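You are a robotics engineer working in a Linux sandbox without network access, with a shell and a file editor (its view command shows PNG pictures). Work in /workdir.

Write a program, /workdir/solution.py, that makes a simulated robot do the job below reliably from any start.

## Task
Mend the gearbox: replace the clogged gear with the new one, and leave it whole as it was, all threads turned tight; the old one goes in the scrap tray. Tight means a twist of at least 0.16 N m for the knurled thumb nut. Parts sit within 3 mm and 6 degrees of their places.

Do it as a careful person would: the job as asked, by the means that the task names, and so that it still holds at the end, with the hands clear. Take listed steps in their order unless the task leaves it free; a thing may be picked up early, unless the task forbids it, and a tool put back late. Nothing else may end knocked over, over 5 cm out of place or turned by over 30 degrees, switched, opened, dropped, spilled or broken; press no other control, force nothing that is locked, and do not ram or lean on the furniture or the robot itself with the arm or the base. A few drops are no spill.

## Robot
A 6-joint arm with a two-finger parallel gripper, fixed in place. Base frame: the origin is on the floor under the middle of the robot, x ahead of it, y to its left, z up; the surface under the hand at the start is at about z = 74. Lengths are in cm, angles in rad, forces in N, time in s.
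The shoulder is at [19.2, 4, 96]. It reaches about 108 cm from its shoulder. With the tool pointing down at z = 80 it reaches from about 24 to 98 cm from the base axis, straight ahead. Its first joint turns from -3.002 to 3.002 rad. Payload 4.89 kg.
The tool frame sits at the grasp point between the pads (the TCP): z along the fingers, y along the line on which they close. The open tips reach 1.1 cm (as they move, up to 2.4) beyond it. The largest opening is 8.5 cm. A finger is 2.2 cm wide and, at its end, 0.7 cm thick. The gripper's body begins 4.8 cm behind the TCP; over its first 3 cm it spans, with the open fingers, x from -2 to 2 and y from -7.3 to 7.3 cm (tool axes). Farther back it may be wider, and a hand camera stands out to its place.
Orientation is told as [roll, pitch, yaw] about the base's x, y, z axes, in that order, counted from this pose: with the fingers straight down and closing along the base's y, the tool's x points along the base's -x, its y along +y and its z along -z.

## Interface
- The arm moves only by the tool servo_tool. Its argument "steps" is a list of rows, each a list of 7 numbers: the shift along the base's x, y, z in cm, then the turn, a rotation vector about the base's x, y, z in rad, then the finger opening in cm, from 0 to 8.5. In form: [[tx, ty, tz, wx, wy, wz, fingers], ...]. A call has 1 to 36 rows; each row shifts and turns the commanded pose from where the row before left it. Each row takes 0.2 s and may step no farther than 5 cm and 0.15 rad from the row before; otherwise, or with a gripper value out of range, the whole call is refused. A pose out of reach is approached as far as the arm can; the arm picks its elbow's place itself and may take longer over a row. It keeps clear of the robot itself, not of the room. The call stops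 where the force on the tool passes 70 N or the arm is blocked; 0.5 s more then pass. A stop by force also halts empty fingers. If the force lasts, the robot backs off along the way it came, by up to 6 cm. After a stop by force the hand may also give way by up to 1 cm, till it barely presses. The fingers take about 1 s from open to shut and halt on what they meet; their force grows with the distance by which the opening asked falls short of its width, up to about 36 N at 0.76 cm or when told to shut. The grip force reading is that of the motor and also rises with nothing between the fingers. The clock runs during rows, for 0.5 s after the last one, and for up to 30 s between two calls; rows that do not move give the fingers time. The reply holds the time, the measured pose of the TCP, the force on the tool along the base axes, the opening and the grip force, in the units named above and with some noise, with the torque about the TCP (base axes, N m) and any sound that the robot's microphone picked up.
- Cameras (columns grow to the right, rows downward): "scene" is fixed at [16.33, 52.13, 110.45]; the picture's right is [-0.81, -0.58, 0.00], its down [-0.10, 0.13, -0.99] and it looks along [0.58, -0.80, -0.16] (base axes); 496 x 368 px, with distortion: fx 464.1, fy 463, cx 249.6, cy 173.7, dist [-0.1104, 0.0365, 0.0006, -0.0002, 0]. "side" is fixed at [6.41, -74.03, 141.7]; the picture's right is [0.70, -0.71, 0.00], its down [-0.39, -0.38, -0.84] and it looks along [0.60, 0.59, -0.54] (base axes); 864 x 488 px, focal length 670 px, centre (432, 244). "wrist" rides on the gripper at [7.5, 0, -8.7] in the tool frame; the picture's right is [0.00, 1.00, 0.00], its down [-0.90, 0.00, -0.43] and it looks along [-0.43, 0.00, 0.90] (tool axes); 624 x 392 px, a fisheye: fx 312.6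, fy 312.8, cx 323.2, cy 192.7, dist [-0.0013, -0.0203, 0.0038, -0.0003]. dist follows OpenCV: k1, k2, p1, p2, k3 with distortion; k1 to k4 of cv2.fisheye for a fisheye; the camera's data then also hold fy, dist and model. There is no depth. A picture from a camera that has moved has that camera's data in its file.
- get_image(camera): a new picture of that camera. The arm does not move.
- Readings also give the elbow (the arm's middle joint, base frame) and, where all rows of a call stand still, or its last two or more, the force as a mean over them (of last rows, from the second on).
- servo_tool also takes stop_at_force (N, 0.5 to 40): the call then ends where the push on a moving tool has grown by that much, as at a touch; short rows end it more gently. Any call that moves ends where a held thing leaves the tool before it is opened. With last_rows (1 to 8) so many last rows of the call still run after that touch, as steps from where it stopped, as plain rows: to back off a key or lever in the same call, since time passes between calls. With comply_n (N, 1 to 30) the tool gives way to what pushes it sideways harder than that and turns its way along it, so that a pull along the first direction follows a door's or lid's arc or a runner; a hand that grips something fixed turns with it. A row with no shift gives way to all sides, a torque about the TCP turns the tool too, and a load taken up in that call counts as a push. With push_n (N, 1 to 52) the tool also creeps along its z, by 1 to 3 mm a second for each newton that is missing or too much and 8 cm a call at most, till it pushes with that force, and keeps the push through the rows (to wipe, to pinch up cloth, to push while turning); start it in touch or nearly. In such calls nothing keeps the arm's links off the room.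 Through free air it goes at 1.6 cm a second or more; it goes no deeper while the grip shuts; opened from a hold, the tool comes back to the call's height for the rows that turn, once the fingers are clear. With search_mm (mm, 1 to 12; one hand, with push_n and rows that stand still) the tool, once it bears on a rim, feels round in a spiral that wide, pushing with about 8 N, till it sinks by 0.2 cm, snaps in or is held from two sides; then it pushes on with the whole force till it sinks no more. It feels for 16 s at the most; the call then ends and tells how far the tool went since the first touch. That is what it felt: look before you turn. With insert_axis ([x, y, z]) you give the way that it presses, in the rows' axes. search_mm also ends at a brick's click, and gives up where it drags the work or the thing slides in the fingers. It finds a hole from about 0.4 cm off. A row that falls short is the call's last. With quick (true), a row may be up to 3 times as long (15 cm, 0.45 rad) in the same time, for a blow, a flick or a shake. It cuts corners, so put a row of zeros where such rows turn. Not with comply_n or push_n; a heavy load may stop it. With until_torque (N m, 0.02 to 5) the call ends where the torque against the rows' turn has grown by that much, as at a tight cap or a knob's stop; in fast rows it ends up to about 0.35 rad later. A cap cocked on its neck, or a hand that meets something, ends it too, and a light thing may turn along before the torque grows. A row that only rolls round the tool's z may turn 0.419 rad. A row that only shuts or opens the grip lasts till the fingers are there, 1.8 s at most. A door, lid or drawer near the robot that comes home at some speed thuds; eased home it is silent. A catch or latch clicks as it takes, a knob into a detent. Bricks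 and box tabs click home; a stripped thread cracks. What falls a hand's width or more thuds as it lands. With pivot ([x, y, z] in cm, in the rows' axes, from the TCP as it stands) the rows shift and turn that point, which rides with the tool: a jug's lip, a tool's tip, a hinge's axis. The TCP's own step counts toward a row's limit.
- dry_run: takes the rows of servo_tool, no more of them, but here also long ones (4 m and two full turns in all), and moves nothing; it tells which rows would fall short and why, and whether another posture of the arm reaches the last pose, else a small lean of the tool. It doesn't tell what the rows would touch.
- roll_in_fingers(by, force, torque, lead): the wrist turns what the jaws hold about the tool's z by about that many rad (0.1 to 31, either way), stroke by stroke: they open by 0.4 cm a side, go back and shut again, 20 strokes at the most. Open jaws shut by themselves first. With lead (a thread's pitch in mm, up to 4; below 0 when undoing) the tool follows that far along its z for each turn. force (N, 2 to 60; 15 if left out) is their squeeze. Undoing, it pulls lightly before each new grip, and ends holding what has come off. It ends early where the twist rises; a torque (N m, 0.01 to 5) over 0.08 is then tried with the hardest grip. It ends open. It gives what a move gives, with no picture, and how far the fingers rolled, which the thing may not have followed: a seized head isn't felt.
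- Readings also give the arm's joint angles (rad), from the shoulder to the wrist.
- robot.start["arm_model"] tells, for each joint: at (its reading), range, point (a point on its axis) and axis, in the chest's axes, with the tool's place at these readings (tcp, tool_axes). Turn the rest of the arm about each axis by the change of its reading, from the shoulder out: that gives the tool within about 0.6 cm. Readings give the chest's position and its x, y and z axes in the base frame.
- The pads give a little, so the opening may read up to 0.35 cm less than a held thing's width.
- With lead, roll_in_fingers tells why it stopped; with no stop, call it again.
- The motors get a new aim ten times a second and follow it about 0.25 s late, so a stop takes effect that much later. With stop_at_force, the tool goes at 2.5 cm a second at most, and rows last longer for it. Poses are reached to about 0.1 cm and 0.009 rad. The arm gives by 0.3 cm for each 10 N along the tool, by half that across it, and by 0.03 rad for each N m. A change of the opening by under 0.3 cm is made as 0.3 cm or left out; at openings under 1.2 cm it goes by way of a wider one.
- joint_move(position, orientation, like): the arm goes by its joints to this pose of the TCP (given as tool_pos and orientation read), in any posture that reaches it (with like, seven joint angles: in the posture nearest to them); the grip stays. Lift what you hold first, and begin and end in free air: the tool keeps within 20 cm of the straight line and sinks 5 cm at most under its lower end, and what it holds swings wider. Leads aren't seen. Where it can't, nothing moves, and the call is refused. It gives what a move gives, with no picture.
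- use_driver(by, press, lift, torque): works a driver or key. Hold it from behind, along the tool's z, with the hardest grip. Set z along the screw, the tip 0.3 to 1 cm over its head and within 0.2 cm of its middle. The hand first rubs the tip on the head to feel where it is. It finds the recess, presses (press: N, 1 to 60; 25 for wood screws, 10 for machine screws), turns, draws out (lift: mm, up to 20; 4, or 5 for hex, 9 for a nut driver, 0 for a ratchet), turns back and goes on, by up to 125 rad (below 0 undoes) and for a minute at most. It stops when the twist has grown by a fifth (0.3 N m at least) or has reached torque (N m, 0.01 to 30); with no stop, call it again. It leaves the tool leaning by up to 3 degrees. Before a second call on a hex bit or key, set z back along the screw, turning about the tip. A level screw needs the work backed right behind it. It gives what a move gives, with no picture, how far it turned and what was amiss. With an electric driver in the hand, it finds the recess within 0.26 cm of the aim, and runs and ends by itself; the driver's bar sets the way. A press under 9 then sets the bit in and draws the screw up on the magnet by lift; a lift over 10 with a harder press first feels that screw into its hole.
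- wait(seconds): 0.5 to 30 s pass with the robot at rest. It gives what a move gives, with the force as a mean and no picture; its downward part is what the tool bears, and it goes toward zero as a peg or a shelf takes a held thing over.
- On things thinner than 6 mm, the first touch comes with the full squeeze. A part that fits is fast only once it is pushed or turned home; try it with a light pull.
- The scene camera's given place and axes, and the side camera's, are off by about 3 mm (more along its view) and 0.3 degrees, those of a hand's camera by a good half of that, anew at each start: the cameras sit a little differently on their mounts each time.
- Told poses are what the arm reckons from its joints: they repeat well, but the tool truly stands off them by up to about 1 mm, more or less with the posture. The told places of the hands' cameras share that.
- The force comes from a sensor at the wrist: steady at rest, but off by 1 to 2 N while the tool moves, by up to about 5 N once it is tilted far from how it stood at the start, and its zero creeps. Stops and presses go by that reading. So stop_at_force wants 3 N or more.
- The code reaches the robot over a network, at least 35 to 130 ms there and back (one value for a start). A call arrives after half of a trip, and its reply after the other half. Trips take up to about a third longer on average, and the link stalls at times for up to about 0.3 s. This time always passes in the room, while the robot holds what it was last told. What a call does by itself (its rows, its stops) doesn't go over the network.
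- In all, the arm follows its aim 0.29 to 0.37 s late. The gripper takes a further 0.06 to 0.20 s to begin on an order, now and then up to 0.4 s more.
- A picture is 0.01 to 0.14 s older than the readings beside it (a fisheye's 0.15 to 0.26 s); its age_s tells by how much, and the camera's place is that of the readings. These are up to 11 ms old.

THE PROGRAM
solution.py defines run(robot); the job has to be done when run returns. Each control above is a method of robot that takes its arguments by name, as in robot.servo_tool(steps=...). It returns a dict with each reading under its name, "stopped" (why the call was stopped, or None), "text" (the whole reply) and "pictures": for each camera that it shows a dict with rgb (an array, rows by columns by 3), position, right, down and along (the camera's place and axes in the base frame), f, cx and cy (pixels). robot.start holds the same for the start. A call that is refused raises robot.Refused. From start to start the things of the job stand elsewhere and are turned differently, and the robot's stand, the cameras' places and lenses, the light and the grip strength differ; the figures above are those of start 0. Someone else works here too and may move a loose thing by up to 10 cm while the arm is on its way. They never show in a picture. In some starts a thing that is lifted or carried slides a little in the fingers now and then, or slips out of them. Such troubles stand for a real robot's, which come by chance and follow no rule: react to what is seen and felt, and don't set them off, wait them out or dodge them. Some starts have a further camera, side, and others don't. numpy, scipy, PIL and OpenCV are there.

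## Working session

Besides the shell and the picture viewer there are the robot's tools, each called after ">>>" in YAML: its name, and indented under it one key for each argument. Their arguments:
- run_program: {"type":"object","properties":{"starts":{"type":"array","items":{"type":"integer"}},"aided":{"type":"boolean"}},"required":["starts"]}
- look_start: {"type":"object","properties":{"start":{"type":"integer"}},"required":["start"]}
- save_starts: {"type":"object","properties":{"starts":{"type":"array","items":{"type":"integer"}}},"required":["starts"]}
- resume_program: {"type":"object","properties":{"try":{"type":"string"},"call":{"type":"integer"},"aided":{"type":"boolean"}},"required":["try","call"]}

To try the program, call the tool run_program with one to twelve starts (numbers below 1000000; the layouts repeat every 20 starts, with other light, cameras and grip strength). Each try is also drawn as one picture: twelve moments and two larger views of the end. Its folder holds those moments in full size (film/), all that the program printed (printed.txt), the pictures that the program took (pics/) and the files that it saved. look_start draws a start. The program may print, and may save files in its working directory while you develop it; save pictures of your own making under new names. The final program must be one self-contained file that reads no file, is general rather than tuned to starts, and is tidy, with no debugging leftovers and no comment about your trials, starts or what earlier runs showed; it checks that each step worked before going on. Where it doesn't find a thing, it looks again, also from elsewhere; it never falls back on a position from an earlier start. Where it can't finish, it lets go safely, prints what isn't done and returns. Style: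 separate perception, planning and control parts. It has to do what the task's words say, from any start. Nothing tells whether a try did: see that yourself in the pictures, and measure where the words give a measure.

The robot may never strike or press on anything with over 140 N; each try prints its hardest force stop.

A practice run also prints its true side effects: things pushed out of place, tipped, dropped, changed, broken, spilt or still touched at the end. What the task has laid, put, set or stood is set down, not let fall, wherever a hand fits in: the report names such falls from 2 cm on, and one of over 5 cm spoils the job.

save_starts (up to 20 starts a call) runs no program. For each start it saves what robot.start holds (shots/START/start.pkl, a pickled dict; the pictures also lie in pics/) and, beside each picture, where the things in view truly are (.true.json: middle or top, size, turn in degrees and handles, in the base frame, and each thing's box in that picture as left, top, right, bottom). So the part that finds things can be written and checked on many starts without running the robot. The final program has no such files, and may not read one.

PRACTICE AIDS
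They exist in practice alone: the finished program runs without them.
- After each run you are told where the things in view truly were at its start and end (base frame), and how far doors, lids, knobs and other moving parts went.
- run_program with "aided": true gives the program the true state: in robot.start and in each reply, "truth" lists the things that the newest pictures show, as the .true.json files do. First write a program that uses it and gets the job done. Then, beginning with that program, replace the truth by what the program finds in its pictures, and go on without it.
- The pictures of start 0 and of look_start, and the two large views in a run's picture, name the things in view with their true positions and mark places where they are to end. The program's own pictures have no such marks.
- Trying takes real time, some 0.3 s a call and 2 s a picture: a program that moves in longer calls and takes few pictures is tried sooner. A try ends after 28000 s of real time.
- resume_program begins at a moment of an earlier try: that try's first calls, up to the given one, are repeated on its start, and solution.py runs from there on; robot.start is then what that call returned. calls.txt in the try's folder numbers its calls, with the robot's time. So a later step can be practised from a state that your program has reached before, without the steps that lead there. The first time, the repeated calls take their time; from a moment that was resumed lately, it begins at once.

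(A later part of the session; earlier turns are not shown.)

```bash
cd /workdir; cat src/c_plan.py src/d_arm.py
```

```text
# ======================================================================================
# Planning
# ======================================================================================

class Part:
    """A thing of the job and what is known of where it is."""

    def __init__(self, name, kind, seat=None, mounted=False):
        self.name, self.kind, self.mounted = name, kind, mounted
        self.seat = None if seat is None else pose_of(seat)
        self.pose = None        # where it lies loose, if that is known
        self.placed = None      # where the hand has set it down
        self.last_place = None  # where to begin looking for it

    def at(self, pose):
        return Body(self.kind.shape, pose)

    @property
    def middle(self):
        return middle_of(self.at(self.pose))

    @property
    def upright(self):
        return tilt_of(self.pose) < 0.03

    def lies_as_placed(self, pose):
        """Whether a measured pose agrees with the one, known more exactly, in which it was set down."""
        return (self.placed is not None and length((pose - self.placed)[:3, 3]) < 0.17
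                and length(turn_between(self.placed, pose)) < 0.02)


class Scene:
    """The table, the gearbox and the parts, as far as they are known."""

    def __init__(self):
        self.level = NOMINAL_TABLE
        self.frame = None
        self.stack = [Part(name, kind, seat, mounted=True) for name, kind, seat in STACK]
        self.new_gear = Part("new gear", NEW_GEAR_KIND, STACK[0][2])
        self.tray = Part("scrap tray", TRAY_KIND)
        self.parts = [*self.stack, self.new_gear, self.tray]
        self.held, self.grasp = None, None
        self.map = TableMap()

    def seat_of(self, part):
        return self.frame @ part.seat

    def gearbox_shape(self, without=None):
        return assembly(tuple(part for part in self.parts if part.mounted and part is not without))

    def is_parked(self, part):
        """Whether a loose part stands upright on the table, out of the way of the work."""
        return (part.upright and abs(part.pose[2, 3] - self.level) < 0.3
                and length((part.pose - self.frame)[:2, 3]) > 13)

    def is_in_tray(self, part):
        x, y, z = transform(inverse(self.tray.pose), part.middle)
        return abs(x) < 3.7 and abs(y) < 4.7 and z < 2.2

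    def bodies(self, without=None):
        """Everything of known place but the part named."""
        gearbox = [] if self.frame is None else [Body(self.gearbox_shape(without), self.frame)]
        return gearbox + [part.at(part.pose) for part in self.parts
                          if part.pose is not None and part is not without]


@lru_cache(maxsize=None)
def assembly(parts):
    return joined([Body(FRAME, np.eye(4))] + [part.at(part.seat) for part in parts])


def upright_tool(position, heading=0.0):
    return level_pose(*position, heading) @ FINGERS_DOWN


def heading_of(tool):
    """The hand's yaw, taken from the line on which the fingers close."""
    return np.arctan2(-tool[0, 1], tool[1, 1])


def bearing_of(tool):
    """About where the arm's first joint stands for this pose of the tool."""
    x, y, _ = transform(tool, (0, 0, -WRIST_DEPTH)) - SHOULDER
    return np.arctan2(y, x) - np.arcsin(min(1, ARM_OFFSET / np.hypot(x, y)))


def wrist_joints(tool):
    """The places of the arm's last three joints, from the hand back."""
    side = level_pose(0, 0, 0, bearing_of(tool))[:3, 1]
    link = WRIST_LINK * unit(np.cross(side, tool[:3, 2]))
    return transform(tool, (0, 0, -WRIST_DEPTH)) + np.array([0 * link, link, link - ARM_OFFSET * side])


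def arm_allows(tool):
    """Whether the pose lies inside the arm's reach and the range of its last joint."""
    last, _, first = wrist_joints(tool)
    return (length(last[:2]) > 32 and length(first - SHOULDER) < 80.8
            and abs(wrap(bearing_of(tool) - heading_of(tool))) < 2.8)


def arm_bodies(tool, opening):
    """The hand and the arm's last joints at this pose of the tool."""
    return ([Body(hand_shape(opening), tool), Body(WRIST, tool)]
            + [Body(JOINT, pose_of(joint)) for joint in wrist_joints(tool)])


def gap_between(first, second):
    """The least distance of two bodies, up to 4 cm; below zero where they overlap."""
    gap = 4.0
    if 2 * length(middle_of(first) - middle_of(second)) < length(first.shape.size) + length(second.shape.size) + 8:
        for probe, solid in ((first, second), (second, first)):
            points = transform(inverse(solid.pose) @ probe.pose, probe.shape.skeleton[::3])
            points = points[(np.abs(points - solid.shape.centre) < solid.shape.size / 2 + 4).all(1)]
            gap = solid.shape.distances(points).min(initial=gap)
    return gap


def over_table(scene, tool, width):
    """Whether the hand stays off the table, both shut to this width and a little open."""
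    return all(bottom_of(Body(shape, tool)) > scene.level + margin
               for shape, margin in ((hand_shape(width), 0.08), (hand_shape(width + SLACK), 0.03), (WRIST, 1.0)))


def over_skyline(scene, body):
    """Whether the body stays over whatever may stand beyond the open table."""
    points = transform(body.pose, body.shape.skeleton[::9])
    skyline = scene.map.skyline[scene.map.under(points)]
    return (points[:, 2] > scene.level + skyline + np.minimum(skyline, 1.5) + (body.shape is JOINT)).all()


def way_is_clear(scene, tool, opening, obstacles, margin):
    """Whether the hand can sink straight down to this pose with a margin to the obstacles."""
    overhead = raised(tool, max(0, scene.level + TRAVEL_HEIGHT - tool[2, 3]))
    return (arm_allows(tool) and arm_allows(overhead)
            and all(over_skyline(scene, body) for body in arm_bodies(tool, opening))
            and all(gap_between(body, obstacle) >= margin for height in (0, 2, 4, 7)
                    for body in arm_bodies(raised(tool, height), opening) for obstacle in obstacles))


def awkwardness(scene, tool, preferred=0.0):
    """Grows with the hand's turn from the preferred heading and its reach over unknown things."""
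    outskirts = transform(tool, [(x, y, -6) for x in (-2, 2, 6, 10) for y in (-8, -4, 0, 4, 8)])
    return abs(wrap(heading_of(tool) - preferred)) + 2 * scene.map.covered_share(outskirts)


def plan_look(scene, spot, heights, preferred=0.0):
    """The lowest pose from which the camera sees the spot between the open fingers, or None."""
    for height in heights:
        poses = [upright_tool(spot + height * UP, preferred + turn) for turn in np.arange(-4, 5) * 0.26]
        for tool in sorted(poses, key=lambda pose: awkwardness(scene, pose, preferred)):
            if way_is_clear(scene, tool, OPEN, scene.bodies(), 1.0):
                return tool
    return None


# tool: the hand's pose. grip: the part's pose in the tool frame. width: the part's width
# between the pads. opening: of the fingers on their way to it and from it.
Grasp = namedtuple("Grasp", "tool grip width opening")


def grasp_of(pose, tool, width, slack=SLACK):
    return Grasp(tool, inverse(tool) @ pose, width, round(width + slack, 2))


def usual_grasp(kind, pose, yaw, slack=SLACK):
    """The grasp from above on an upright part, turned against it by this yaw."""
    hold = kind.holds[0]
    return grasp_of(pose, pose @ upright_tool((*hold.point[:2], kind.height), yaw), hold.width, slack)


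def first_clear(scene, part, grasps):
    """The first of the grasps that the hand can reach; roomy ones go before tight ones."""
    obstacles = scene.bodies(without=part)
    for margin in (0.7, 0.25, 0.03):
        for grasp in grasps:
            if way_is_clear(scene, grasp.tool, grasp.opening, obstacles, margin):
                return grasp
    return None


def plan_upright_grasp(scene, part):
    count = 32 if part.kind.holds[0].axis is None else 2
    grasps = [(usual_grasp(part.kind, part.pose, 2 * np.pi * step / count, slack),
               2.0 * (slack < 1) + 1.5 * (count == 2) * step)
              for step in range(count) for slack in (SLACK, 0.5)]
    grasps.sort(key=lambda entry: awkwardness(scene, entry[0].tool) + entry[1])
    return first_clear(scene, part, [grasp for grasp, _ in grasps])


def closing_lines(pose, hold):
    """The directions, not far from level, in which the fingers can close on a hold."""
    if hold.axis is not None:
        return [side * pose[:3, hold.axis] for side in (-1, 1) if abs(pose[2, hold.axis]) < 0.72]
    level = unit(np.cross(UP, pose[:3, 2]) + 1e-9 * pose[:3, 0])
    lines = [Rotation.from_rotvec(step * np.pi / 8 * pose[:3, 2]).apply(level) for step in range(16)]
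    return [line for line in lines if abs(line[2]) < 0.3]


def free_grasps(scene, part):
    """All grasps of a part as it lies that stay off the table, each with its cost."""
    found = []
    for rank, hold in enumerate(part.kind.holds):
        for line in closing_lines(part.pose, hold):
            down = unit(line[2] * line - UP)
            steepest = pose_of(transform(part.pose, hold.point))
            steepest[:3, :3] = np.array([np.cross(line, down), line, down]).T
            for pitch, across, bite in product(np.arange(-4, 5) * np.pi / 12, (0, -0.5, 0.5, -0.9, 0.9),
                                               (0.7, 0.45, 0.2)):
                tool = steepest @ pose_of(turn=(0, pitch, 0)) @ pose_of((across, 0, bite - tip_reach(hold.width)))
                if over_table(scene, tool, hold.width):
                    cost = (0.1 * rank + 0.5 * pitch ** 2 + 0.8 * across ** 2 - 1.5 * bite + abs(line[2])
                            + 0.1 * abs(heading_of(tool)))
                    found.append((cost, grasp_of(part.pose, tool, hold.width)))
    return found


def touches_only_hold(part, grasp):
    hand = hand_shape(round(grasp.width + 0.4, 2))
    return all(gap_between(Body(hand, raised(grasp.tool, height)), part.at(part.pose)) > 0.08
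               for height in (0, 0.7, 1.5))


def reachable(scene, part, plans):
    """Of plans (cost, grasp, ...) for a part, those whose grasp the hand can reach, best first."""
    obstacles, plans = scene.bodies(without=part), sorted(plans, key=score_of)
    for margin, slack in ((0.5, SLACK), (0.1, 0.6)):
        for _, grasp, *rest in plans[:1500]:
            grasp = grasp._replace(opening=round(grasp.width + slack, 2))
            if touches_only_hold(part, grasp) and way_is_clear(scene, grasp.tool, grasp.opening, obstacles, margin):
                yield grasp, *rest


def turnings(scene, part):
    """Plans (cost, grasp, attitude) to take a part and set it down upright, or nearer to that."""
    tilt, plans = tilt_of(part.pose), []
    for cost, grasp in free_grasps(scene, part):
        line = grasp.tool[:3, 1]
        upturned = tilt > 2.8
        for axis in (line, -line) if upturned else (unit(np.cross(part.pose[:3, 2], UP) + 1e-9),):
            start = turned(part.pose, turn_between(pose_of(), upended(part.pose))) if upturned else part.pose
            for landing in [landing for landing in part.kind.landings if landing == 0 or landing < tilt - 0.3]:
                attitude = turned(start, ((HALF if upturned else tilt) - landing) * axis)
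                tool = resting(part.at(attitude), (0, 0, scene.level)) @ inverse(grasp.grip)
                lean = HALF - tilt_of(tool)
                if lean < 1.35 and over_table(scene, tool, grasp.width):
                    plans.append((cost + landing + 0.5 * lean ** 2, grasp, attitude))
    return plans


def upended(pose):
    """The least turn that brings a pose's z straight down."""
    return pose_of(turn=(HALF - tilt_of(pose)) * unit(np.cross(UP, pose[:3, 2]) + 1e-9))


def plan_drag(scene, part):
    """A pose at which the shut fingertips press on a part, and a shift that draws it into the open."""
    obstacles = scene.bodies(without=part)

    def room(shift):
        bodies = [part.at(shifted(part.pose, share * shift)) for share in (0.1, 0.3, 0.6, 1)]
        return (sum(min(gap_between(body, obstacle) for obstacle in obstacles) for body in bodies)
                - scene.map.skyline[scene.map.under(part.middle + 2 * shift)])

    shift = max((level_pose(0, 0, 0, step * np.pi / 6)[:3, 0] * 7 for step in range(12)), key=room)
    for heading in sorted(np.arange(-6, 7) * np.pi / 8, key=abs):
        tool = upright_tool(part.middle + (tip_reach(0) + 0.4) * UP, heading)
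        if all(way_is_clear(scene, shifted(tool, share * shift), 0, obstacles, 0.1) for share in (0, 0.5, 1)):
            return tool, shift
    return None


def seated_tool(scene, part, grip):
    """The hand's pose at which the part, so gripped, sits in its seat."""
    symmetry, preferred = part.kind.symmetry, yaw_of(scene.frame) + part.kind.seat_yaw
    tools = [scene.seat_of(part) @ level_pose(0, 0, 0, 2 * np.pi * step / symmetry) @ inverse(grip)
             for step in range(symmetry)]
    return min(tools, key=lambda tool: abs(wrap(heading_of(tool) - preferred)))


def plan_parking(scene, part, grasp, attitude, headings=(0,), distance=15):
    """The hand's pose at which the part rests in this attitude on a free spot of the table, with
    the hand at the first of the headings that is possible; or None."""
    cells, obstacles = scene.map.cells.reshape(-1, 2), scene.bodies(without=part)
    offset = cells - scene.frame[:2, 3]
    cost = np.linalg.norm(offset, axis=1) + 2 * np.maximum(offset[:, 0] + 3, 0)
    in_reach = (np.linalg.norm(cells, axis=1) > 23 + distance) & (np.linalg.norm(offset, axis=1) > distance)
    for spare in (4.5, 3.0, 1.5):
        room = length(part.kind.shape.size[:2]) / 2 + spare
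        spots = np.flatnonzero(in_reach & (scene.map.room().ravel() > room + 1.0))
        for obstacle in obstacles:
            points = np.c_[cells[spots], np.full(len(spots), scene.level + 0.7)]
            spots = spots[obstacle.shape.distances(transform(inverse(obstacle.pose), points)).min(1) > room]
        for heading, index in product(headings, spots[np.argsort(cost[spots])][:2000:10]):
            pose = turned(attitude, (heading - heading_of(attitude @ inverse(grasp.grip))) * UP)
            tool = resting(part.at(pose), (*cells[index], scene.level)) @ inverse(grasp.grip)
            if way_is_clear(scene, tool, grasp.opening, obstacles, 1.0):
                return tool
    return None


def spiral(radii):
    """Sideways offsets to try in turn: none, then rings of these radii."""
    yield np.zeros(3)
    for radius in radii:
        count = int(np.ceil(2 * np.pi * radius / 0.19))
        for angle in 2 * np.pi * np.arange(count) / count:
            yield radius * np.array([np.cos(angle), np.sin(angle), 0])


def crossing_height(scene, start, target):
    """The height of the TCP at which the hand, with what it holds, can cross between two poses."""
    height = TRAVEL_HEIGHT
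    if scene.held and min(map(tilt_of, (scene.grasp.grip, start, target))) < 3.0:
        height += max(0, 0.85 * length(scene.held.kind.shape.size) - 3)
    skyline = scene.map.skyline[scene.map.under(np.linspace(start[:3, 3], target[:3, 3], 30))].max()
    return scene.level + max(height, min(skyline + 10, scene.map.TALLEST + 4))


def viewpoints(scene, centre):
    """Poses from which to look for something near the centre: from over it, then from around it."""
    for height, radius, count in ((20, 0, 1), (22, 11, 5), (33, 24, 6)):
        for angle in 1 + np.arange(count) * 2 * np.pi / count:
            spot = np.array([*centre[:2], scene.level]) + radius * np.array([np.cos(angle), np.sin(angle), 0])
            spot[:2] *= np.clip(length(spot[:2]), 40, 84) / length(spot[:2])
            tool = plan_look(scene, spot, (height, 33))
            if tool is not None:
                yield tool


# ======================================================================================
# Control
# ======================================================================================

class Setback(Exception):
    """A step went wrong, but another attempt may succeed."""


class Dropped(Setback):
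    """The part has left the fingers."""


class Failure(Exception):
    """The job can't go on."""


class Missing(Failure):
    """A thing can't be found."""


class Arm:
    """Moves the hand to poses. The robot takes steps, so this keeps count of its aim."""

    ROLL_LIMIT = 2.85

    def __init__(self, robot):
        self.robot, self.reading = robot, robot.start
        self.aim, self.opening = self.pose, OPEN
        self.held_width = None

    @property
    def pose(self):
        turn = Rotation.from_euler("xyz", self.reading["orientation"]).as_rotvec()
        return pose_of(self.reading["tool_pos"], turn) @ FINGERS_DOWN

    @property
    def height(self):
        return self.reading["tool_pos"][2]

    @property
    def roll(self):
        return self.reading["joint angles"][-1]

    @property
    def width(self):
        return self.reading["gripper_width"]

    @property
    def twist(self):
        """The torque with which a thread resists being tightened."""
        return self.reading["ft_torque"][2]

    def rows_along(self, poses):
        return [[float(value) for value in (*(end - start)[:3, 3], *turn_between(start, end), self.opening)]
                for start, end in zip([self.aim, *poses], poses)]

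    def follow(self, poses, **stops):
        """Runs through the poses, one a row, and tells whether something stopped the hand."""
        for first in range(0, len(poses), 36):
            batch = poses[first:first + 36]
            self.reading = self.robot.servo_tool(steps=self.rows_along(batch), **stops)
            self.aim = batch[-1]
            stopped = bool(self.reading["stopped"])
            if stopped:
                self.settle_aim()
            if self.held_width and (self.width < self.held_width - 0.6 or self.reports_loss()):
                self.held_width = None
                raise Dropped("it slipped out of the fingers")
            if stopped:
                return True
        return False

    def reports_loss(self):
        return "left the tool" in (self.reading["stopped"] or "")

    def settle_aim(self):
        """After a touch the aim is where the hand stands, at least in height."""
        self.aim = raised(self.aim, self.height - self.aim[2, 3])
        if length((self.pose - self.aim)[:3, 3]) > 0.2 or length(turn_between(self.aim, self.pose)) > 0.03:
            self.aim = self.pose

    def path_to(self, target, step):
        """Poses on the straight way to the target; the wrist turns the way that its range allows."""
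        start = self.aim
        swing = wrap(heading_of(target) - heading_of(start))
        roll = self.roll + bearing_of(target) - bearing_of(start) - swing
        swing += 2 * np.pi * np.round(roll / (2 * np.pi))
        lean = turn_between(turned(start, swing * UP), target)
        shift = (target - start)[:3, 3]
        count = int(1.3 * max(length(shift) / step, (abs(swing) + length(lean)) / 0.14)) + 1
        shares = np.arange(1, count + 1) / count
        shares -= 0.28 * np.sin(2 * np.pi * shares) / (2 * np.pi)
        return [shifted(turned(turned(turned(start, swing * UP), share * lean), (share - 1) * swing * UP),
                        share * shift) for share in shares]

    def move(self, target, step=3.0):
        """A move through free air that ends at rest."""
        if self.follow(self.path_to(target, step) + [target] * 2):
            raise Setback(f"the hand was stopped on its way ({self.reading['stopped']})")
        # The hand lands a little off its aim at random, so only a share of the miss is believed.
        miss = (self.pose - self.aim)[:3, 3]
        share = 0.3 if length(miss) < 0.25 else 1.0
        self.aim = shifted(turned(self.aim, share * turn_between(self.aim, self.pose)), share * miss)
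        if length(miss) > 1.0:
            raise Setback("the arm fell short of its goal")

    def feel(self, height, force, step=0.15):
        """Moves straight up or down to a height and tells whether it met that force on the way."""
        way = height - self.aim[2, 3]
        count = int(abs(way) / step) + 1
        return self.follow([raised(self.aim, way * (row + 1) / count) for row in range(count)],
                           stop_at_force=force)

    def spin(self, angle, shift=0 * UP, **stops):
        """Turns the hand about the vertical and tells whether a torque stopped it."""
        count = int(abs(angle) / 0.4) + 1
        stopped = self.follow([shifted(turned(self.aim, share * angle * UP), share * shift)
                               for share in np.arange(1, count + 1) / count], **stops)
        if stopped:
            self.aim = self.pose
        return stopped

    def open(self, opening):
        self.opening, self.held_width = opening, None
        self.follow([self.aim])
        self.settle_aim()

    def grip(self, width):
        """Shuts the fingers on something of about this width."""
        self.opening = 0.0
        self.follow([self.aim])
        if self.reading["gripper_force"] < 10 or self.width > width + 0.25:
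            self.follow([self.aim] * 4)
        if not -0.4 < self.width - width < 0.25:
            raise Setback(f"the fingers shut to {self.width} cm instead of {width} cm")
        self.held_width = self.width

    def picture(self):
        return self.robot.get_image(camera="wrist")["pictures"]["wrist"]
```

```bash
cd /workdir; sed -n 1,290p src/e_job.py
```

```text
class Lookout:
    """Takes the hand camera to where it sees things, and enters them in the scene."""

    def __init__(self, arm, scene):
        self.arm, self.scene, self.mount = arm, scene, Mount()
        self.survey = []

    def travel(self, target):
        """Up, across and down to a pose, clear of everything on the table."""
        arm, safe = self.arm, crossing_height(self.scene, self.arm.aim, target)
        if length((target - arm.aim)[:2, 3]) > 1.5 or length(turn_between(arm.aim, target)) > 0.3:
            if arm.aim[2, 3] < safe - 0.3:
                arm.move(raised(arm.aim, safe - arm.aim[2, 3]))
            if target[2, 3] < safe - 0.3:
                arm.move(raised(target, safe - target[2, 3]))
        arm.move(target)

    def look(self, tool=None):
        """A view from this pose, or else from where the hand is."""
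        arm, scene = self.arm, self.scene
        if tool is not None:
            if scene.held is None:
                arm.opening = OPEN
            self.travel(tool)
        hand = Body(hand_shape(round(arm.width, 1)), arm.pose)
        carried = [scene.held.at(arm.pose @ scene.grasp.grip)] if scene.held else []
        view = View(arm.picture(), self.mount, hand, carried)
        scene.map.update(view, scene.level, scene.bodies())
        return view

    def find_gearbox(self):
        """Looks over the table until the gearbox shows, then measures it from all round."""
        scene, shape = self.scene, self.scene.gearbox_shape()
        overviews = [upright_tool((x, y, scene.level + 36)) for x in (58, 75) for y in (-15, 20, -50)]
        for tool in [None, *overviews]:
            view = self.look(tool)
            for point in suspects(view, shape, GREEN, [], scene.level):
                seen = seen_on_table(view, shape, GREEN, attitudes([0], 1), scene.level, [], point)
                if seen and seen.edges > 0.8 and self.measure_gearbox(Body(shape, seen.pose)):
                    return
        raise Missing("the gearbox wasn't found")

    def measure_gearbox(self, body):
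        """Fits the gearbox, and the camera's mount with it, to views from several sides."""
        scene, views = self.scene, []
        for back, height, heading in ((0, 34, 0), (0, 18, -1.6), (2, 18, 1.6), (0, 18, 0)):
            offset = transform(level_pose(0, 0, 0, heading), (-back, 0, height))
            views.append(self.look(upright_tool(body.pose[:3, 3] + offset, heading)))
            body = body._replace(pose=fit_pose(views, body, [], (0.7, 0.7, 0.7, 1e-4, 1e-4, 0.05),
                                               reaches=(8, 5, 3, 2), learn=len(views) > 1))
            if edge_support(views[-1:], body, []) < 0.7:
                return False
            scene.frame, scene.level = body.pose, body.pose[2, 3]
        self.survey = views
        return True

    def adopt_level(self, level):
        """Brings the camera's mount into line with the height at which the table was felt."""
        scene = self.scene
        body = Body(scene.gearbox_shape(), raised(scene.frame, level - scene.level))
        scene.frame = fit_pose(self.survey, body, [], (0.3, 0.3, 0.01, 1e-4, 1e-4, 0.02), learn=True)
        scene.level = scene.frame[2, 3]

    def on_seat(self, view, part, rises):
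        """The best sighting of a part on its studs or shaft, about one of these heights over its seat."""
        seat, others = self.scene.seat_of(part), self.scene.bodies(without=part)
        return max((sighting([view], part.at(raised(seat, rise)), others, spread=ON_STUDS) for rise in rises),
                   key=lambda seen: seen.edges)

    def over_seat(self, part):
        """Looks for the part anywhere on its studs or shaft; gives the sighting and if it is seated."""
        scene, kind, seat = self.scene, part.kind, self.scene.seat_of(part)
        view = self.look(upright_tool((*seat[:2, 3], scene.level + TRAVEL_HEIGHT), yaw_of(seat) + kind.seat_yaw))
        seen = self.on_seat(view, part, np.arange(0, kind.entry - part.seat[2, 3] + 0.3, 0.7))
        return seen, (seen.pose - seat)[2, 3] < (0.7 if kind is NUT_KIND else 0.4)

    def in_fingers(self):
        """Whether the held part still sits in the fingers as it was taken."""
        view = self.look()
        (expected,), view.carried = view.carried, ()
        seen = sighting([view], expected, self.scene.bodies(), spread=IN_FINGERS, axes=view.hand.pose[:3, :3])
        slide = middle_of(expected._replace(pose=seen.pose)) - middle_of(expected)
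        sight = unit(middle_of(expected) - view.eye)
        # Its distance from the camera is judged less surely than its place in the picture.
        return (convincing(seen) and length(slide - 0.5 * (slide @ sight) * sight) < 0.2
                and length(turn_between(expected.pose, seen.pose)) < 0.06)

    def leads(self, view, part, near, radius):
        """The points within the radius at which the view may show the part, the near and low first."""
        scene = self.scene
        points = suspects(view, part.kind.shape, part.kind.paint, scene.bodies(without=part), scene.level)
        return sorted((point for point in points if length((point - near)[:2]) < radius
                       and scene.map.skyline[scene.map.under(point)] < 5),
                      key=lambda point: length((point - near)[:2]) + point[2])

    def spot(self, view, part, near, radius):
        """The best sighting of the part standing upright on the table within the radius, or None."""
        kind, scene = part.kind, self.scene
        seen = [seen_on_table(view, kind.shape, kind.paint, attitudes([0], kind.symmetry), scene.level,
                              scene.bodies(without=part), point)
                for point in self.leads(view, part, near, radius)[:5]]
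        return max(filter(None, seen), key=merit, default=None)

    def close_view(self, part, point, heading=0.0):
        """A view of a point where the part may lie, or None if the hand can't get there."""
        heights = (TRAVEL_HEIGHT - 1, 22, 32) if part is self.scene.tray else (6, 9, 12, 16, 22)
        tool = plan_look(self.scene, point, heights, heading)
        return None if tool is None else self.look(tool)

    def confirm(self, part):
        """Looks closely at where the part should be; it may turn out to stand near by."""
        for _ in range(4):
            middle = part.middle
            view = self.close_view(part, middle)
            if view is None:
                return False
            seen = sighting([view], part.at(part.pose), self.scene.bodies(without=part))
            if seen.edges < 0.85 or not convincing(seen):
                rival = self.spot(view, part, middle, 14)
                if rival and (not convincing(seen) or rival.edges > seen.edges + 0.08):
                    seen = rival
            as_placed = part.lies_as_placed(seen.pose)
            if not convincing(seen) or (seen.edges < 0.72 and not as_placed):
                return False
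            part.pose = part.placed if as_placed else seen.pose
            if length(part.middle - middle) < 1.2:
                return True
        return False

    def inspect(self, part, point):
        """Looks at a point from three sides and tells whether the part lies there, in whatever way."""
        first = self.close_view(part, point)
        leads = self.leads(first, part, point, 7) if first else []
        if not leads:
            return False
        if part is self.scene.tray:
            seen = self.spot(first, part, point, 7)
        else:
            views = [first, *filter(None, [self.close_view(part, leads[0], heading) for heading in (-1.7, 1.7)])]
            seen = seen_anyhow(views, part.kind, self.scene.level, self.scene.bodies(without=part), leads[0])
        part.pose = seen.pose if seen else None
        return seen is not None

    def locate(self, part):
        """Finds a loose part: where it should be, back on its seat, or anywhere round that place."""
        scene = self.scene
        if part.pose is not None:
            part.last_place = part.middle
            if self.confirm(part):
                return
        part.pose = None
        if part.seat is not None and length((part.last_place - scene.seat_of(part)[:3, 3])[:2]) < 3:
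            seen, seated = self.over_seat(part)
            if seen.edges > 0.75 and seated:
                part.mounted = True
                raise Setback("it lies on its seat")
            if seen.edges > 0.75:
                part.pose = seen.pose
                return
        for _ in range(2):
            tried = []
            for tool in viewpoints(scene, part.last_place):
                leads = [point for point in self.leads(self.look(tool), part, part.last_place, 60)
                         if all(length((point - other)[:2]) > 2.5 for other in tried)]
                for point in leads[:3]:
                    tried.append(point)
                    if self.inspect(part, point):
                        return
        raise Missing(f"the {part.name} wasn't found")


class Job:
    """The steps of the repair."""

    ATTEMPTS, STROKE_RISE, TIGHT = 8, 0.09, 0.22

    def __init__(self, robot):
        self.arm, self.scene = Arm(robot), Scene()
        self.lookout = Lookout(self.arm, self.scene)
        self.travel = self.lookout.travel
        old_gear, *others = self.scene.stack
        self.steps = ([("find the things", self.survey, None)]
                      + [(f"take off the {part.name}", self.remove, part) for part in others[::-1]]
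                      + [("scrap the clogged gear", self.try_to_scrap, old_gear)]
                      + [(f"fit the {part.name}", self.fit, part) for part in [self.scene.new_gear, *others]]
                      + [("see that the clogged gear is in the tray", self.scrap, old_gear)])

    def do(self):
        while self.steps:
            title, action, part = self.steps[0]
            self.persist(title, action, part)
            self.steps.pop(0)
        self.withdraw()

    def persist(self, title, action, part):
        for _ in range(self.ATTEMPTS):
            try:
                return action(part)
            except Dropped as trouble:
                print(f"{title}: {trouble}")
                self.note_drop()
            except Setback as trouble:
                print(f"{title}: {trouble}")
                if self.scene.held is None or self.scene.held.mounted:
                    self.scene.held = None
                    self.arm.open(min(OPEN, self.arm.width + SLACK))
        raise Failure(f"no success in {self.ATTEMPTS} attempts")

    def note_drop(self):
        part = self.scene.held
        part.mounted, part.pose, part.last_place = False, None, self.arm.pose[:3, 3]
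        self.let_go()

    def withdraw(self):
        self.travel(raised(self.arm.aim, max(0, self.scene.level + 28 - self.arm.height)))

    # ---- finding the things

    def survey(self, _):
        scene, lookout = self.scene, self.lookout
        lookout.find_gearbox()
        lookout.adopt_level(self.feel_table())
        for part in (scene.tray, scene.new_gear):
            part.last_place = scene.frame[:3, 3]
            seen = next(filter(None, (lookout.spot(view, part, part.last_place, 45)
                                      for view in lookout.survey[::-1])), None)
            if seen:
                part.pose = seen.pose
            else:
                lookout.locate(part)

    def feel_table(self):
        """Touches a bare spot with the fingertips and returns the table's height."""
        arm, scene, opening = self.arm, self.scene, 2.4
        nut = scene.stack[-1]
        tool = plan_parking(scene, nut, usual_grasp(nut.kind, np.eye(4), 0), np.eye(4))
        if tool is None:
            raise Failure("there is no free spot on the table")
        touch = scene.level + tip_reach(opening)
        arm.opening = opening
        self.travel(raised(tool, touch + 1.0 - tool[2, 3]))
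        if not arm.feel(touch - 1.0, 3, step=0.08):
            raise Setback("the table wasn't felt")
        level = arm.height - tip_reach(opening)
        arm.move(raised(arm.aim, 2))
        return level

    # ---- taking and setting down

    def close_on(self, part, grasp):
        """Brings the open fingers down round a part and grips it."""
        arm, scene, tool = self.arm, self.scene, grasp.tool
        above = raised(tool, max(2.5, min(5.0, arm.height - tool[2, 3])))
        if part.mounted:
            above = raised(tool, scene.level + TRAVEL_HEIGHT - 1 - tool[2, 3])
        arm.opening = grasp.opening
        self.travel(above)
        if abs(arm.width - grasp.opening) > 0.35:
            arm.follow([arm.aim] * 5)
        if arm.feel(tool[2, 3], 6, step=0.4) and arm.height > tool[2, 3] + 0.25:
            raise Setback("the fingers met something on their way down")
        arm.grip(grasp.width)
        # The fingers centre the part along the line on which they close, but not across it.
        miss = (arm.pose - tool)[:3, 3] @ tool[:3, 0]
        scene.held, scene.grasp = part, grasp._replace(grip=shifted(grasp.grip, (-miss, 0, 0)))

    def put_back(self, reason):
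        self.arm.feel(self.scene.grasp.tool[2, 3], 4)
        self.let_go()
        raise Setback(reason)

    def lift(self, height):
        """Draws the held part straight up, off whatever it sits on."""
        if self.arm.feel(height, 15, step=0.4):
            self.put_back("it didn't come free")

    def let_go(self):
        self.scene.held = None
        self.arm.open(self.scene.grasp.opening)

    def separate(self, part):
        """Lifts a mounted part a little and checks that those under it stay where they are."""
        scene, rise = self.scene, 1.1
        self.lift(self.arm.aim[2, 3] + rise)
        part.mounted = False
        if part.kind is WHEEL_KIND:
            for angle in (0.2, -0.4, 0.2):
                self.arm.spin(angle)
```

```bash
cd /workdir; sed -n 290,560p src/e_job.py; cat shim.py; cat /tmp/extra.py
```

```text
                self.arm.spin(angle)
        view = self.lookout.look()
        for under in [other for other in scene.parts if other.mounted][-2:]:
            seen = self.lookout.on_seat(view, under, (0, rise))
            if convincing(seen) and (seen.pose - scene.seat_of(under))[2, 3] > 0.6 * rise:
                part.mounted = True
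                self.put_back(f"the {under.name} came up with it")

    def take_off(self, part):
        scene, kind = self.scene, part.kind
        self.close_on(part, usual_grasp(kind, scene.seat_of(part), kind.seat_yaw))
        if kind is NUT_KIND:
            self.unscrew()
        else:
            self.separate(part)
        part.mounted = True
        self.lift(scene.level + kind.entry + kind.height + 0.6)
        part.mounted = False

    def take(self, part, grasp):
        """Grips a loose part and lifts it; one that lies on the gearbox is lifted over the studs."""
        scene = self.scene
        self.close_on(part, grasp)
        on_gearbox = length((part.middle - scene.frame[:3, 3])[:2]) < 9
        rise = scene.level + STUD_TOP + 0.6 - bottom_of(part.at(part.pose)) if on_gearbox else 0
        self.lift(self.arm.height + max(rise, 1.0))
        part.pose = None

    def take_by_plan(self, part, plans):
        """Takes a loose part by the best of the plans, or else just as it lies; gives its next attitude."""
        as_it_lies = [(cost, grasp, part.pose) for cost, grasp in free_grasps(self.scene, part)]
        for options in (plans, as_it_lies):
            for grasp, attitude in reachable(self.scene, part, options):
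                self.take(part, grasp)
                return attitude
        self.drag_free(part)
        raise Setback("it had to be drawn into the open first")

    def drag_free(self, part):
        """Draws a part away from its neighbours with the fingertips."""
        arm, plan = self.arm, plan_drag(self.scene, part)
        if plan is None:
            raise Failure(f"the fingers can't get at the {part.name}")
        tool, shift = plan
        arm.opening = 0.0
        self.travel(raised(tool, 3))
        if arm.feel(tool[2, 3] - 0.8, 4):
            arm.follow([shifted(arm.aim, share * shift) for share in np.linspace(0.05, 1, 20)], stop_at_force=15)
        arm.move(raised(arm.aim, 3))
        part.last_place, part.pose = part.middle + shift, None

    def turn_over(self, part):
        """Turns a part upright, or a step nearer to that, on a roomy spot of the table."""
        arm, scene = self.arm, self.scene
        attitude = self.take_by_plan(part, turnings(scene, part))
        if abs((attitude @ inverse(scene.grasp.grip))[2, 1]) < 0.02:
            scene.grasp = scene.grasp._replace(opening=OPEN)
        sideways = bearing_of(upright_tool(scene.frame[:3, 3])) + np.array([2, -2, 1, -1, 3, -3, 0]) * np.pi / 4
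        self.set_down(plan_parking(scene, part, scene.grasp, attitude, sideways, distance=22))
        arm.move(arm.aim @ pose_of((0, 0, -4)), step=1.0)
        part.last_place, part.pose = part.middle, None

    def pick_up(self, part):
        """Takes a loose part in the usual grasp, after standing it upright if need be."""
        for _ in range(7):
            self.lookout.locate(part)
            grasp = plan_upright_grasp(self.scene, part) if part.upright else None
            if grasp is not None:
                return self.take(part, grasp)
            self.turn_over(part)
        raise Failure(f"the {part.name} can't be stood upright")

    def set_down(self, tool):
        """Lowers the held part till it is felt to rest, near this pose of the hand, and lets go."""
        arm, part = self.arm, self.scene.held
        if tool is None:
            raise Failure("there is no free spot on the table")
        self.travel(raised(tool, 3.5))
        if not (arm.feel(tool[2, 3] + 0.8, 4, step=0.4) or arm.feel(tool[2, 3] - 2.0, 3.5)):
            raise Setback("nothing was felt under it")
        part.pose = part.placed = shifted(tool, (*(arm.pose - tool)[:2, 3], 0)) @ self.scene.grasp.grip
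        self.let_go()

    def park(self):
        """Sets the held part on a free spot of the table, the same way up as it was taken."""
        scene, grasp = self.scene, self.scene.grasp
        self.set_down(plan_parking(scene, scene.held, grasp, grasp.tool @ grasp.grip, (0, -QUARTER, QUARTER)))

    def remove(self, part):
        if part.mounted:
            self.take_off(part)
        for _ in range(4):
            if self.scene.held:
                self.park()
            self.lookout.locate(part)
            if self.scene.is_parked(part):
                return
            self.pick_up(part)
        raise Setback("it doesn't stay where it is set down")

    def try_to_scrap(self, part):
        """A clogged gear that has got lost doesn't hold up the repair; it is sought again at the end."""
        try:
            self.scrap(part)
        except Missing as trouble:
            if part.mounted or self.scene.held:
                raise
            print(f"For now, {trouble}.")

    def scrap(self, part):
        scene, locate = self.scene, self.lookout.locate
        if part.mounted:
            self.take_off(part)
        for _ in range(4):
            locate(scene.tray)
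            if scene.held:
                tool = upright_tool(0 * UP, wrap(yaw_of(scene.tray.pose), HALF))
                floor = transform(scene.tray.pose, (0, 0, TRAY_FLOOR))
                self.set_down(resting(part.at(tool @ scene.grasp.grip), floor) @ inverse(scene.grasp.grip))
            else:
                locate(part)
                if scene.is_in_tray(part):
                    return
                self.take_by_plan(part, [])
        raise Setback("it isn't in the tray")

    # ---- building up

    def press_home(self, tool):
        """Slides the held part down to its seat and tells whether it got there."""
        arm, part, home = self.arm, self.scene.held, tool[2, 3]
        entry = home + part.kind.entry - part.seat[2, 3]
        twists = [0.05, -0.1, 0.15, -0.125, 0.05] if part.kind is WHEEL_KIND else [0, 0]
        for attempt, twist in enumerate(twists + [None]):
            if not arm.feel(home - 0.6, 4 + min(2 * attempt, 6) * (twist == 0)):
                return False
            if arm.height < home + 0.22:
                return True
            if arm.height > entry - 0.45 or twist is None:
                return False
            if twist:
                arm.move(turned(raised(arm.aim, 0.35), twist * UP))
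        return False

    def insert(self, part):
        """Brings the held part onto its studs or shaft; if it won't go, a little to each side is tried."""
        arm, kind = self.arm, part.kind
        tool = seated_tool(self.scene, part, self.scene.grasp.grip)
        above = raised(tool, kind.entry - part.seat[2, 3] + 1.2)
        for offset in spiral((0.15, 0.3)):
            self.travel(shifted(above, offset))
            if not self.lookout.in_fingers():
                raise Setback("it has shifted in the fingers")
            if (self.start_thread if kind is NUT_KIND else self.press_home)(shifted(tool, offset)):
                part.mounted = True
                return
            arm.feel(above[2, 3], 15, step=0.4)
        raise Setback("it didn't go on")

    def fit(self, part):
        scene = self.scene
        if not part.mounted:
            if scene.held:
                self.park()
            self.pick_up(part)
            self.insert(part)
        elif part.kind is NUT_KIND:
            self.close_on(part, usual_grasp(part.kind, scene.seat_of(part), 0))
        if part.kind is NUT_KIND:
            self.tighten()
        self.let_go()
        self.check_seat(part)

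    def check_seat(self, part):
        arm, scene = self.arm, self.scene
        arm.move(raised(arm.aim, scene.level + TRAVEL_HEIGHT - arm.aim[2, 3]))
        seen, seated = self.lookout.over_seat(part)
        if seen.edges < 0.5 or not seated:
            part.mounted, part.last_place = False, scene.seat_of(part)[:3, 3]
            raise Setback("it isn't seated")

    # ---- the threads

    def regrip(self, roll, height):
        """Takes the nut anew, with the wrist at this roll and the hand at this height."""
        arm, part = self.arm, self.scene.held
        self.let_go()
        arm.spin(arm.roll - roll, np.array([*self.scene.seat_of(part)[:2, 3], height]) - arm.aim[:3, 3])
        arm.grip(self.scene.grasp.width)
        self.scene.held = part

    def follows_pull(self):
        """Pulls lightly at the nut and tells whether it came along."""
        arm = self.arm
        arm.settle_aim()
        before = arm.height
        arm.follow([raised(arm.aim, 0.15), raised(arm.aim, 0.3), raised(arm.aim, 0.3)])
        if arm.height > before + 0.15:
            return True
        arm.follow([raised(arm.aim, -0.3)])
        return False

    def unscrew(self):
        arm, seated = self.arm, self.scene.grasp.tool[2, 3]
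        for stroke in range(14):
            self.regrip(arm.ROLL_LIMIT, seated + self.STROKE_RISE * min(stroke, 6))
            arm.spin(arm.roll + arm.ROLL_LIMIT, self.STROKE_RISE * UP)
            if self.follows_pull():
                return
        self.let_go()
        raise Setback("the nut doesn't come off")

    def start_thread(self, tool):
        """Sets the nut on its stud, gives it a turn and tells whether the thread has taken."""
        arm = self.arm
        arm.spin(arm.roll + arm.ROLL_LIMIT)
        if not arm.feel(tool[2, 3] - 0.2, 4, step=0.1) or arm.height > tool[2, 3] + 1.2:
            return False
        arm.follow([raised(arm.aim, -0.12)])
        arm.spin(arm.roll - arm.ROLL_LIMIT, -self.STROKE_RISE * UP)
        return not self.follows_pull()

    def tighten(self):
        arm = self.arm
        seated = self.scene.seat_of(self.scene.held)[2, 3] + NUT_KIND.height
        for stroke in range(1, 14):
            self.regrip(-arm.ROLL_LIMIT, seated + self.STROKE_RISE * max(6 - stroke, 0))
            stopped = arm.spin(arm.roll - arm.ROLL_LIMIT, -self.STROKE_RISE * UP, until_torque=0.12)
            if stopped and self.draw_tight():
                return
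        self.let_go()
        raise Setback("the nut doesn't get tight")

    def draw_tight(self):
        """Turns the nut on in small steps and tells whether its twist has become high enough."""
        arm, twists = self.arm, []
        while arm.roll < arm.ROLL_LIMIT and len(twists) < 10:
            arm.spin(-0.15)
            twists.append(arm.twist)
            if len(twists) >= 2 and min(twists[-2:]) >= self.TIGHT:
                return True
            if len(twists) >= 5 and max(twists) < 0.11:
                return False
        return len(twists) == 10 and np.mean(twists[-5:]) > 0.17

    def give_up(self, reason):
        """Sets down what the hand holds, lifts the hand clear and tells what is left to do."""
        try:
            if self.scene.held and not self.scene.held.mounted:
                self.park()
            self.arm.open(min(OPEN, self.arm.width + SLACK))
            self.withdraw()
        except (Setback, Failure, self.arm.robot.Refused) as trouble:
            print(f"The hand couldn't be cleared: {trouble}.")
        print(f"Stopped: {reason}. Not done: {', '.join(title for title, _, _ in self.steps)}.")


def run(robot):
    job = Job(robot)
    try:
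        job.do()
        print("The gearbox is mended.")
    except (Setback, Failure, robot.Refused) as reason:
        job.give_up(reason)


# ---- dev shim
import pickle, functools, time as _time, traceback
np.set_printoptions(precision=3,suppress=True,linewidth=170)
_J={}
import builtins as _b
def print(*a,**k):
    who=traceback.extract_stack()[-2].name
    if 'job' in _J:
        with open('log.txt','a') as f: _b.print(*a,**k,file=f)
    if who in('persist','run','give_up','try_to_scrap') or 'job' not in _J: _b.print(_t() if 'job' in _J else '',*a,**k)
def _d(T): return f'{T[:3,3]} yaw {yaw_of(T):.3f} tilt {tilt_of(T):.3f}'
def _t(): return f"[{_J['job'].arm.reading['time']:.1f}]"
def _truth(name):
    key={'large gear':'reduction','fan bracket':'fan','first thumb nut':'nut','second thumb nut':'nut'}.get(name,name)
    return [(t.get('centre',t.get('top')),t.get('yaw'),t.get('tilt')) for t in _J.get('truth',[]) if key in t['name']]
def _wrap(cls,name,after=None,before=None):
    f=getattr(cls,name)
    @functools.wraps(f)
    def g(self,*a,**k):
        if before: before(self,*a,**k)
        r=f(self,*a,**k)
        if after: after(self,r,*a,**k)
        return r
    setattr(cls,name,g)
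def _state(j):
    s=j.scene
    return dict(time=j.arm.reading['time'],width=j.arm.width,tool=j.arm.pose,aim=j.arm.aim,opening=j.arm.opening,held_width=j.arm.held_width,mount=j.lookout.mount.error.copy(),frame=s.frame,level=s.level,truth=_J.get('truth',[]),
        held=s.held and s.held.name,grasp=s.grasp and tuple(s.grasp),bare=np.packbits(s.map.bare),ever=np.packbits(s.map.ever_bare),parts={q.name:{k:v for k,v in vars(q).items() if k not in('kind','name','seat')} for q in s.parts},
        step=j.steps[0][0] if j.steps else 'end',left=len(j.steps),caller=[f.name for f in traceback.extract_stack()[-7:-2]])
def _restore(j,st):
    s=j.scene; j.arm.aim,j.arm.opening,j.arm.held_width=st['aim'],st['opening'],st['held_width']; j.lookout.mount.error=st['mount']; s.frame,s.level=st['frame'],st['level']
    s.map.bare=np.unpackbits(st['bare'])[:s.map.bare.size].reshape(s.map.bare.shape).astype(bool)
    s.map.ever_bare=np.unpackbits(st['ever'])[:s.map.bare.size].reshape(s.map.bare.shape).astype(bool); s.map.skyline=s.map.bound_heights()
    for q in s.parts:
        vars(q).update(st['parts'][q.name])
        if q.name==st['held']: s.held=q
    s.grasp=st['grasp'] and Grasp(*st['grasp']); del j.steps[:len(j.steps)-st['left']]
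def _picture(self):
    r=self.robot.get_image(camera='wrist'); _J['truth']=r.get('truth',[]); p=r['pictures']['wrist']; _J['n']=_J.get('n',0)+1
    st=_state(_J['job']); st['time']=r.get('time',st['time'])
    pickle.dump((p,st),open(f"p{_J['n']:03d}.pkl",'wb')); return p
Arm.picture=_picture
def _init(s,r,*a):
    _J.update(job=s)
    if 'RESUME' in globals(): _restore(s,RESUME)
    def logged(title,f):
        def g(part):
            _J['s']=_J.get('s',0)+1; pickle.dump((None,_state(s)),open(f"s{_J['s']:02d}.pkl",'wb')); print(_t(),f"== s{_J['s']:02d}",title); return f(part)
        return g
    s.steps=[(t,logged(t,f),p) for t,f,p in s.steps][:globals().get('MAX_STEPS',99)]
_wrap(Job,'__init__',after=_init)
_wrap(Lookout,'measure_gearbox',after=lambda s,r,b:print(_t(),'gearbox',r,_d(s.scene.frame) if r else '',s.mount.error))
_wrap(Lookout,'adopt_level',after=lambda s,r,l:print(_t(),'felt',round(l,3),_d(s.scene.frame),s.mount.error))
_sg=sighting
def sighting(views,body,others,**k):
    r=_sg(views,body,others,**k); c=traceback.extract_stack()[-2].name
    if c in('confirm','in_fingers'): print(f"   p{_J['n']} {c}: d {middle_of(Body(body.shape,r.pose))-middle_of(body)} w {turn_between(body.pose,r.pose)} e {r.edges:.2f} c {r.colour:.2f}")
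    return r
_sa=seen_anyhow
def seen_anyhow(views,kind,level,others,point):
    t=_time.time(); r=_sa(views,kind,level,others,point)
    print(f"   p{_J['n']} anyhow {len(views)} views at {point}:",r and f'{middle_of(Body(kind.shape,r.pose))} yaw {yaw_of(r.pose):.2f} tilt {tilt_of(r.pose):.2f} e {r.edges:.2f} c {r.colour:.2f}',f'cpu {_time.time()-t:.0f}'); return r
_wrap(Lookout,'leads',after=lambda s,r,v,p,*a:traceback.extract_stack()[-3].name=='locate' and print(f"   p{_J['n']} leads {p.name}:",np.round(r,1).tolist(),_truth(p.name)))
_wrap(Job,'take_by_plan',after=lambda s,r,p,*a:print(_t(),'  free grasp',p.name,'w',s.scene.grasp.width,'lean',round(HALF-tilt_of(s.scene.grasp.tool),2),'heading',round(heading_of(s.scene.grasp.tool),2),'-> tilt',round(tilt_of(r),2),'lean',round(HALF-tilt_of(r@inverse(s.scene.grasp.grip)),2)))
_wrap(Lookout,'on_seat',after=lambda s,r,v,p,*a:print(f"   p{_J['n']} on_seat {p.name}: d {(r.pose-s.scene.seat_of(p))[:3,3]} w {turn_between(s.scene.seat_of(p),r.pose)} e {r.edges:.2f} c {r.colour:.2f}",_truth(p.name)))
_wrap(Lookout,'spot',after=lambda s,r,v,p,*a:print(f"   p{_J['n']} spot {p.name}:",r and f'{_d(r.pose)} e {r.edges:.2f} c {r.colour:.2f}'))
_wrap(Lookout,'locate',after=lambda s,r,p,*a:print(_t(),'located',p.name,middle_of(p.at(p.pose)),f'yaw {yaw_of(p.pose):.3f} tilt {tilt_of(p.pose):.2f}',_truth(p.name)))
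_wrap(Lookout,'in_fingers',after=lambda s,r:print('   in hand, expected',middle_of(s.scene.held.at(s.arm.pose@s.scene.grasp.grip)),_truth(s.scene.held.name)))
_wrap(Arm,'grip',after=lambda s,r,w:traceback.extract_stack()[-3].name!='regrip' and print(_t(),'grip',s.width,s.reading['gripper_force'],'miss',(s.pose-s.aim)[:3,3]))
_wrap(Arm,'feel',after=lambda s,r,h,f,**k:r and print(_t(),f'  touch({f}) at',s.reading['tool_pos'],'left',round(s.height-h,2),s.reading['contact_force']))
_wrap(Arm,'spin',after=lambda s,r,a,*x,**k:(r or abs(a+.15)<1e-9) and print(' tw',s.twist,'stop' if r else '',end=''))
_wrap(Job,'follows_pull',after=lambda s,r:(r or traceback.extract_stack()[-3].name!='unscrew') and print(_t(),'  pull',r,s.arm.height,s.arm.reading['contact_force']))
_wrap(Job,'note_drop',before=lambda s:print(_t(),'DROP',s.scene.held.name,'at',s.arm.reading['tool_pos'],s.arm.reading['stopped'],s.arm.reading['text'][-120:].replace('\n',' ')))
_follow=Arm.follow
def _inject(self,poses,**stops):
    j=_J.get('job'); cfg=globals().get('INJECT')
    if cfg and j.scene.held and not j.scene.held.mounted and not stops and length((poses[-1]-self.aim)[:3,3])>3 and len(poses)>3 and max(self.aim[2,3],poses[-1][2,3])>88:
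        rng=_J.setdefault('rng',np.random.default_rng(int(np.asarray(self.robot.start['pictures']['wrist']['rgb']).sum())+cfg.get('seed',0)))
        name=j.scene.held.name; done=_J.setdefault('dropped',[])
        if done.count(name)<cfg.get('each',1) and len(done)<cfg.get('most',99) and rng.random()<cfg['p'].get(name.split()[-1] if 'gear'!=name.split()[-1] else name,0):
            done.append(name); k=int(rng.integers(1,len(poses)-1)); _follow(self,poses[:k])
            axis=unit(np.r_[rng.normal(size=2),0])*(rng.random()<cfg.get('tilted',.6))*rng.uniform(.2,.7)*(self.aim[2,3]>91); base=self.aim
            _follow(self,[turned(base,axis*s) for s in np.linspace(.15,1,7)])
            self.opening=min(8.5,self.width+2); self.held_width=None
            _follow(self,[shifted(self.aim,(p-base)[:3,3]) for p in poses[k:k+3]]+[]); _follow(self,[self.aim]*3); _follow(self,[turned(self.aim,-axis*s) for s in np.linspace(.15,1,7)])
            raise Dropped('injected')
    return _follow(self,poses,**stops)
Arm.follow=_inject
INJECT=dict(p={'nut':.1,'bracket':.2,'cover':.2,'large gear':.2,'guide':.2,'clogged gear':.2,'new gear':.4},each=1,tilted=.7)
```

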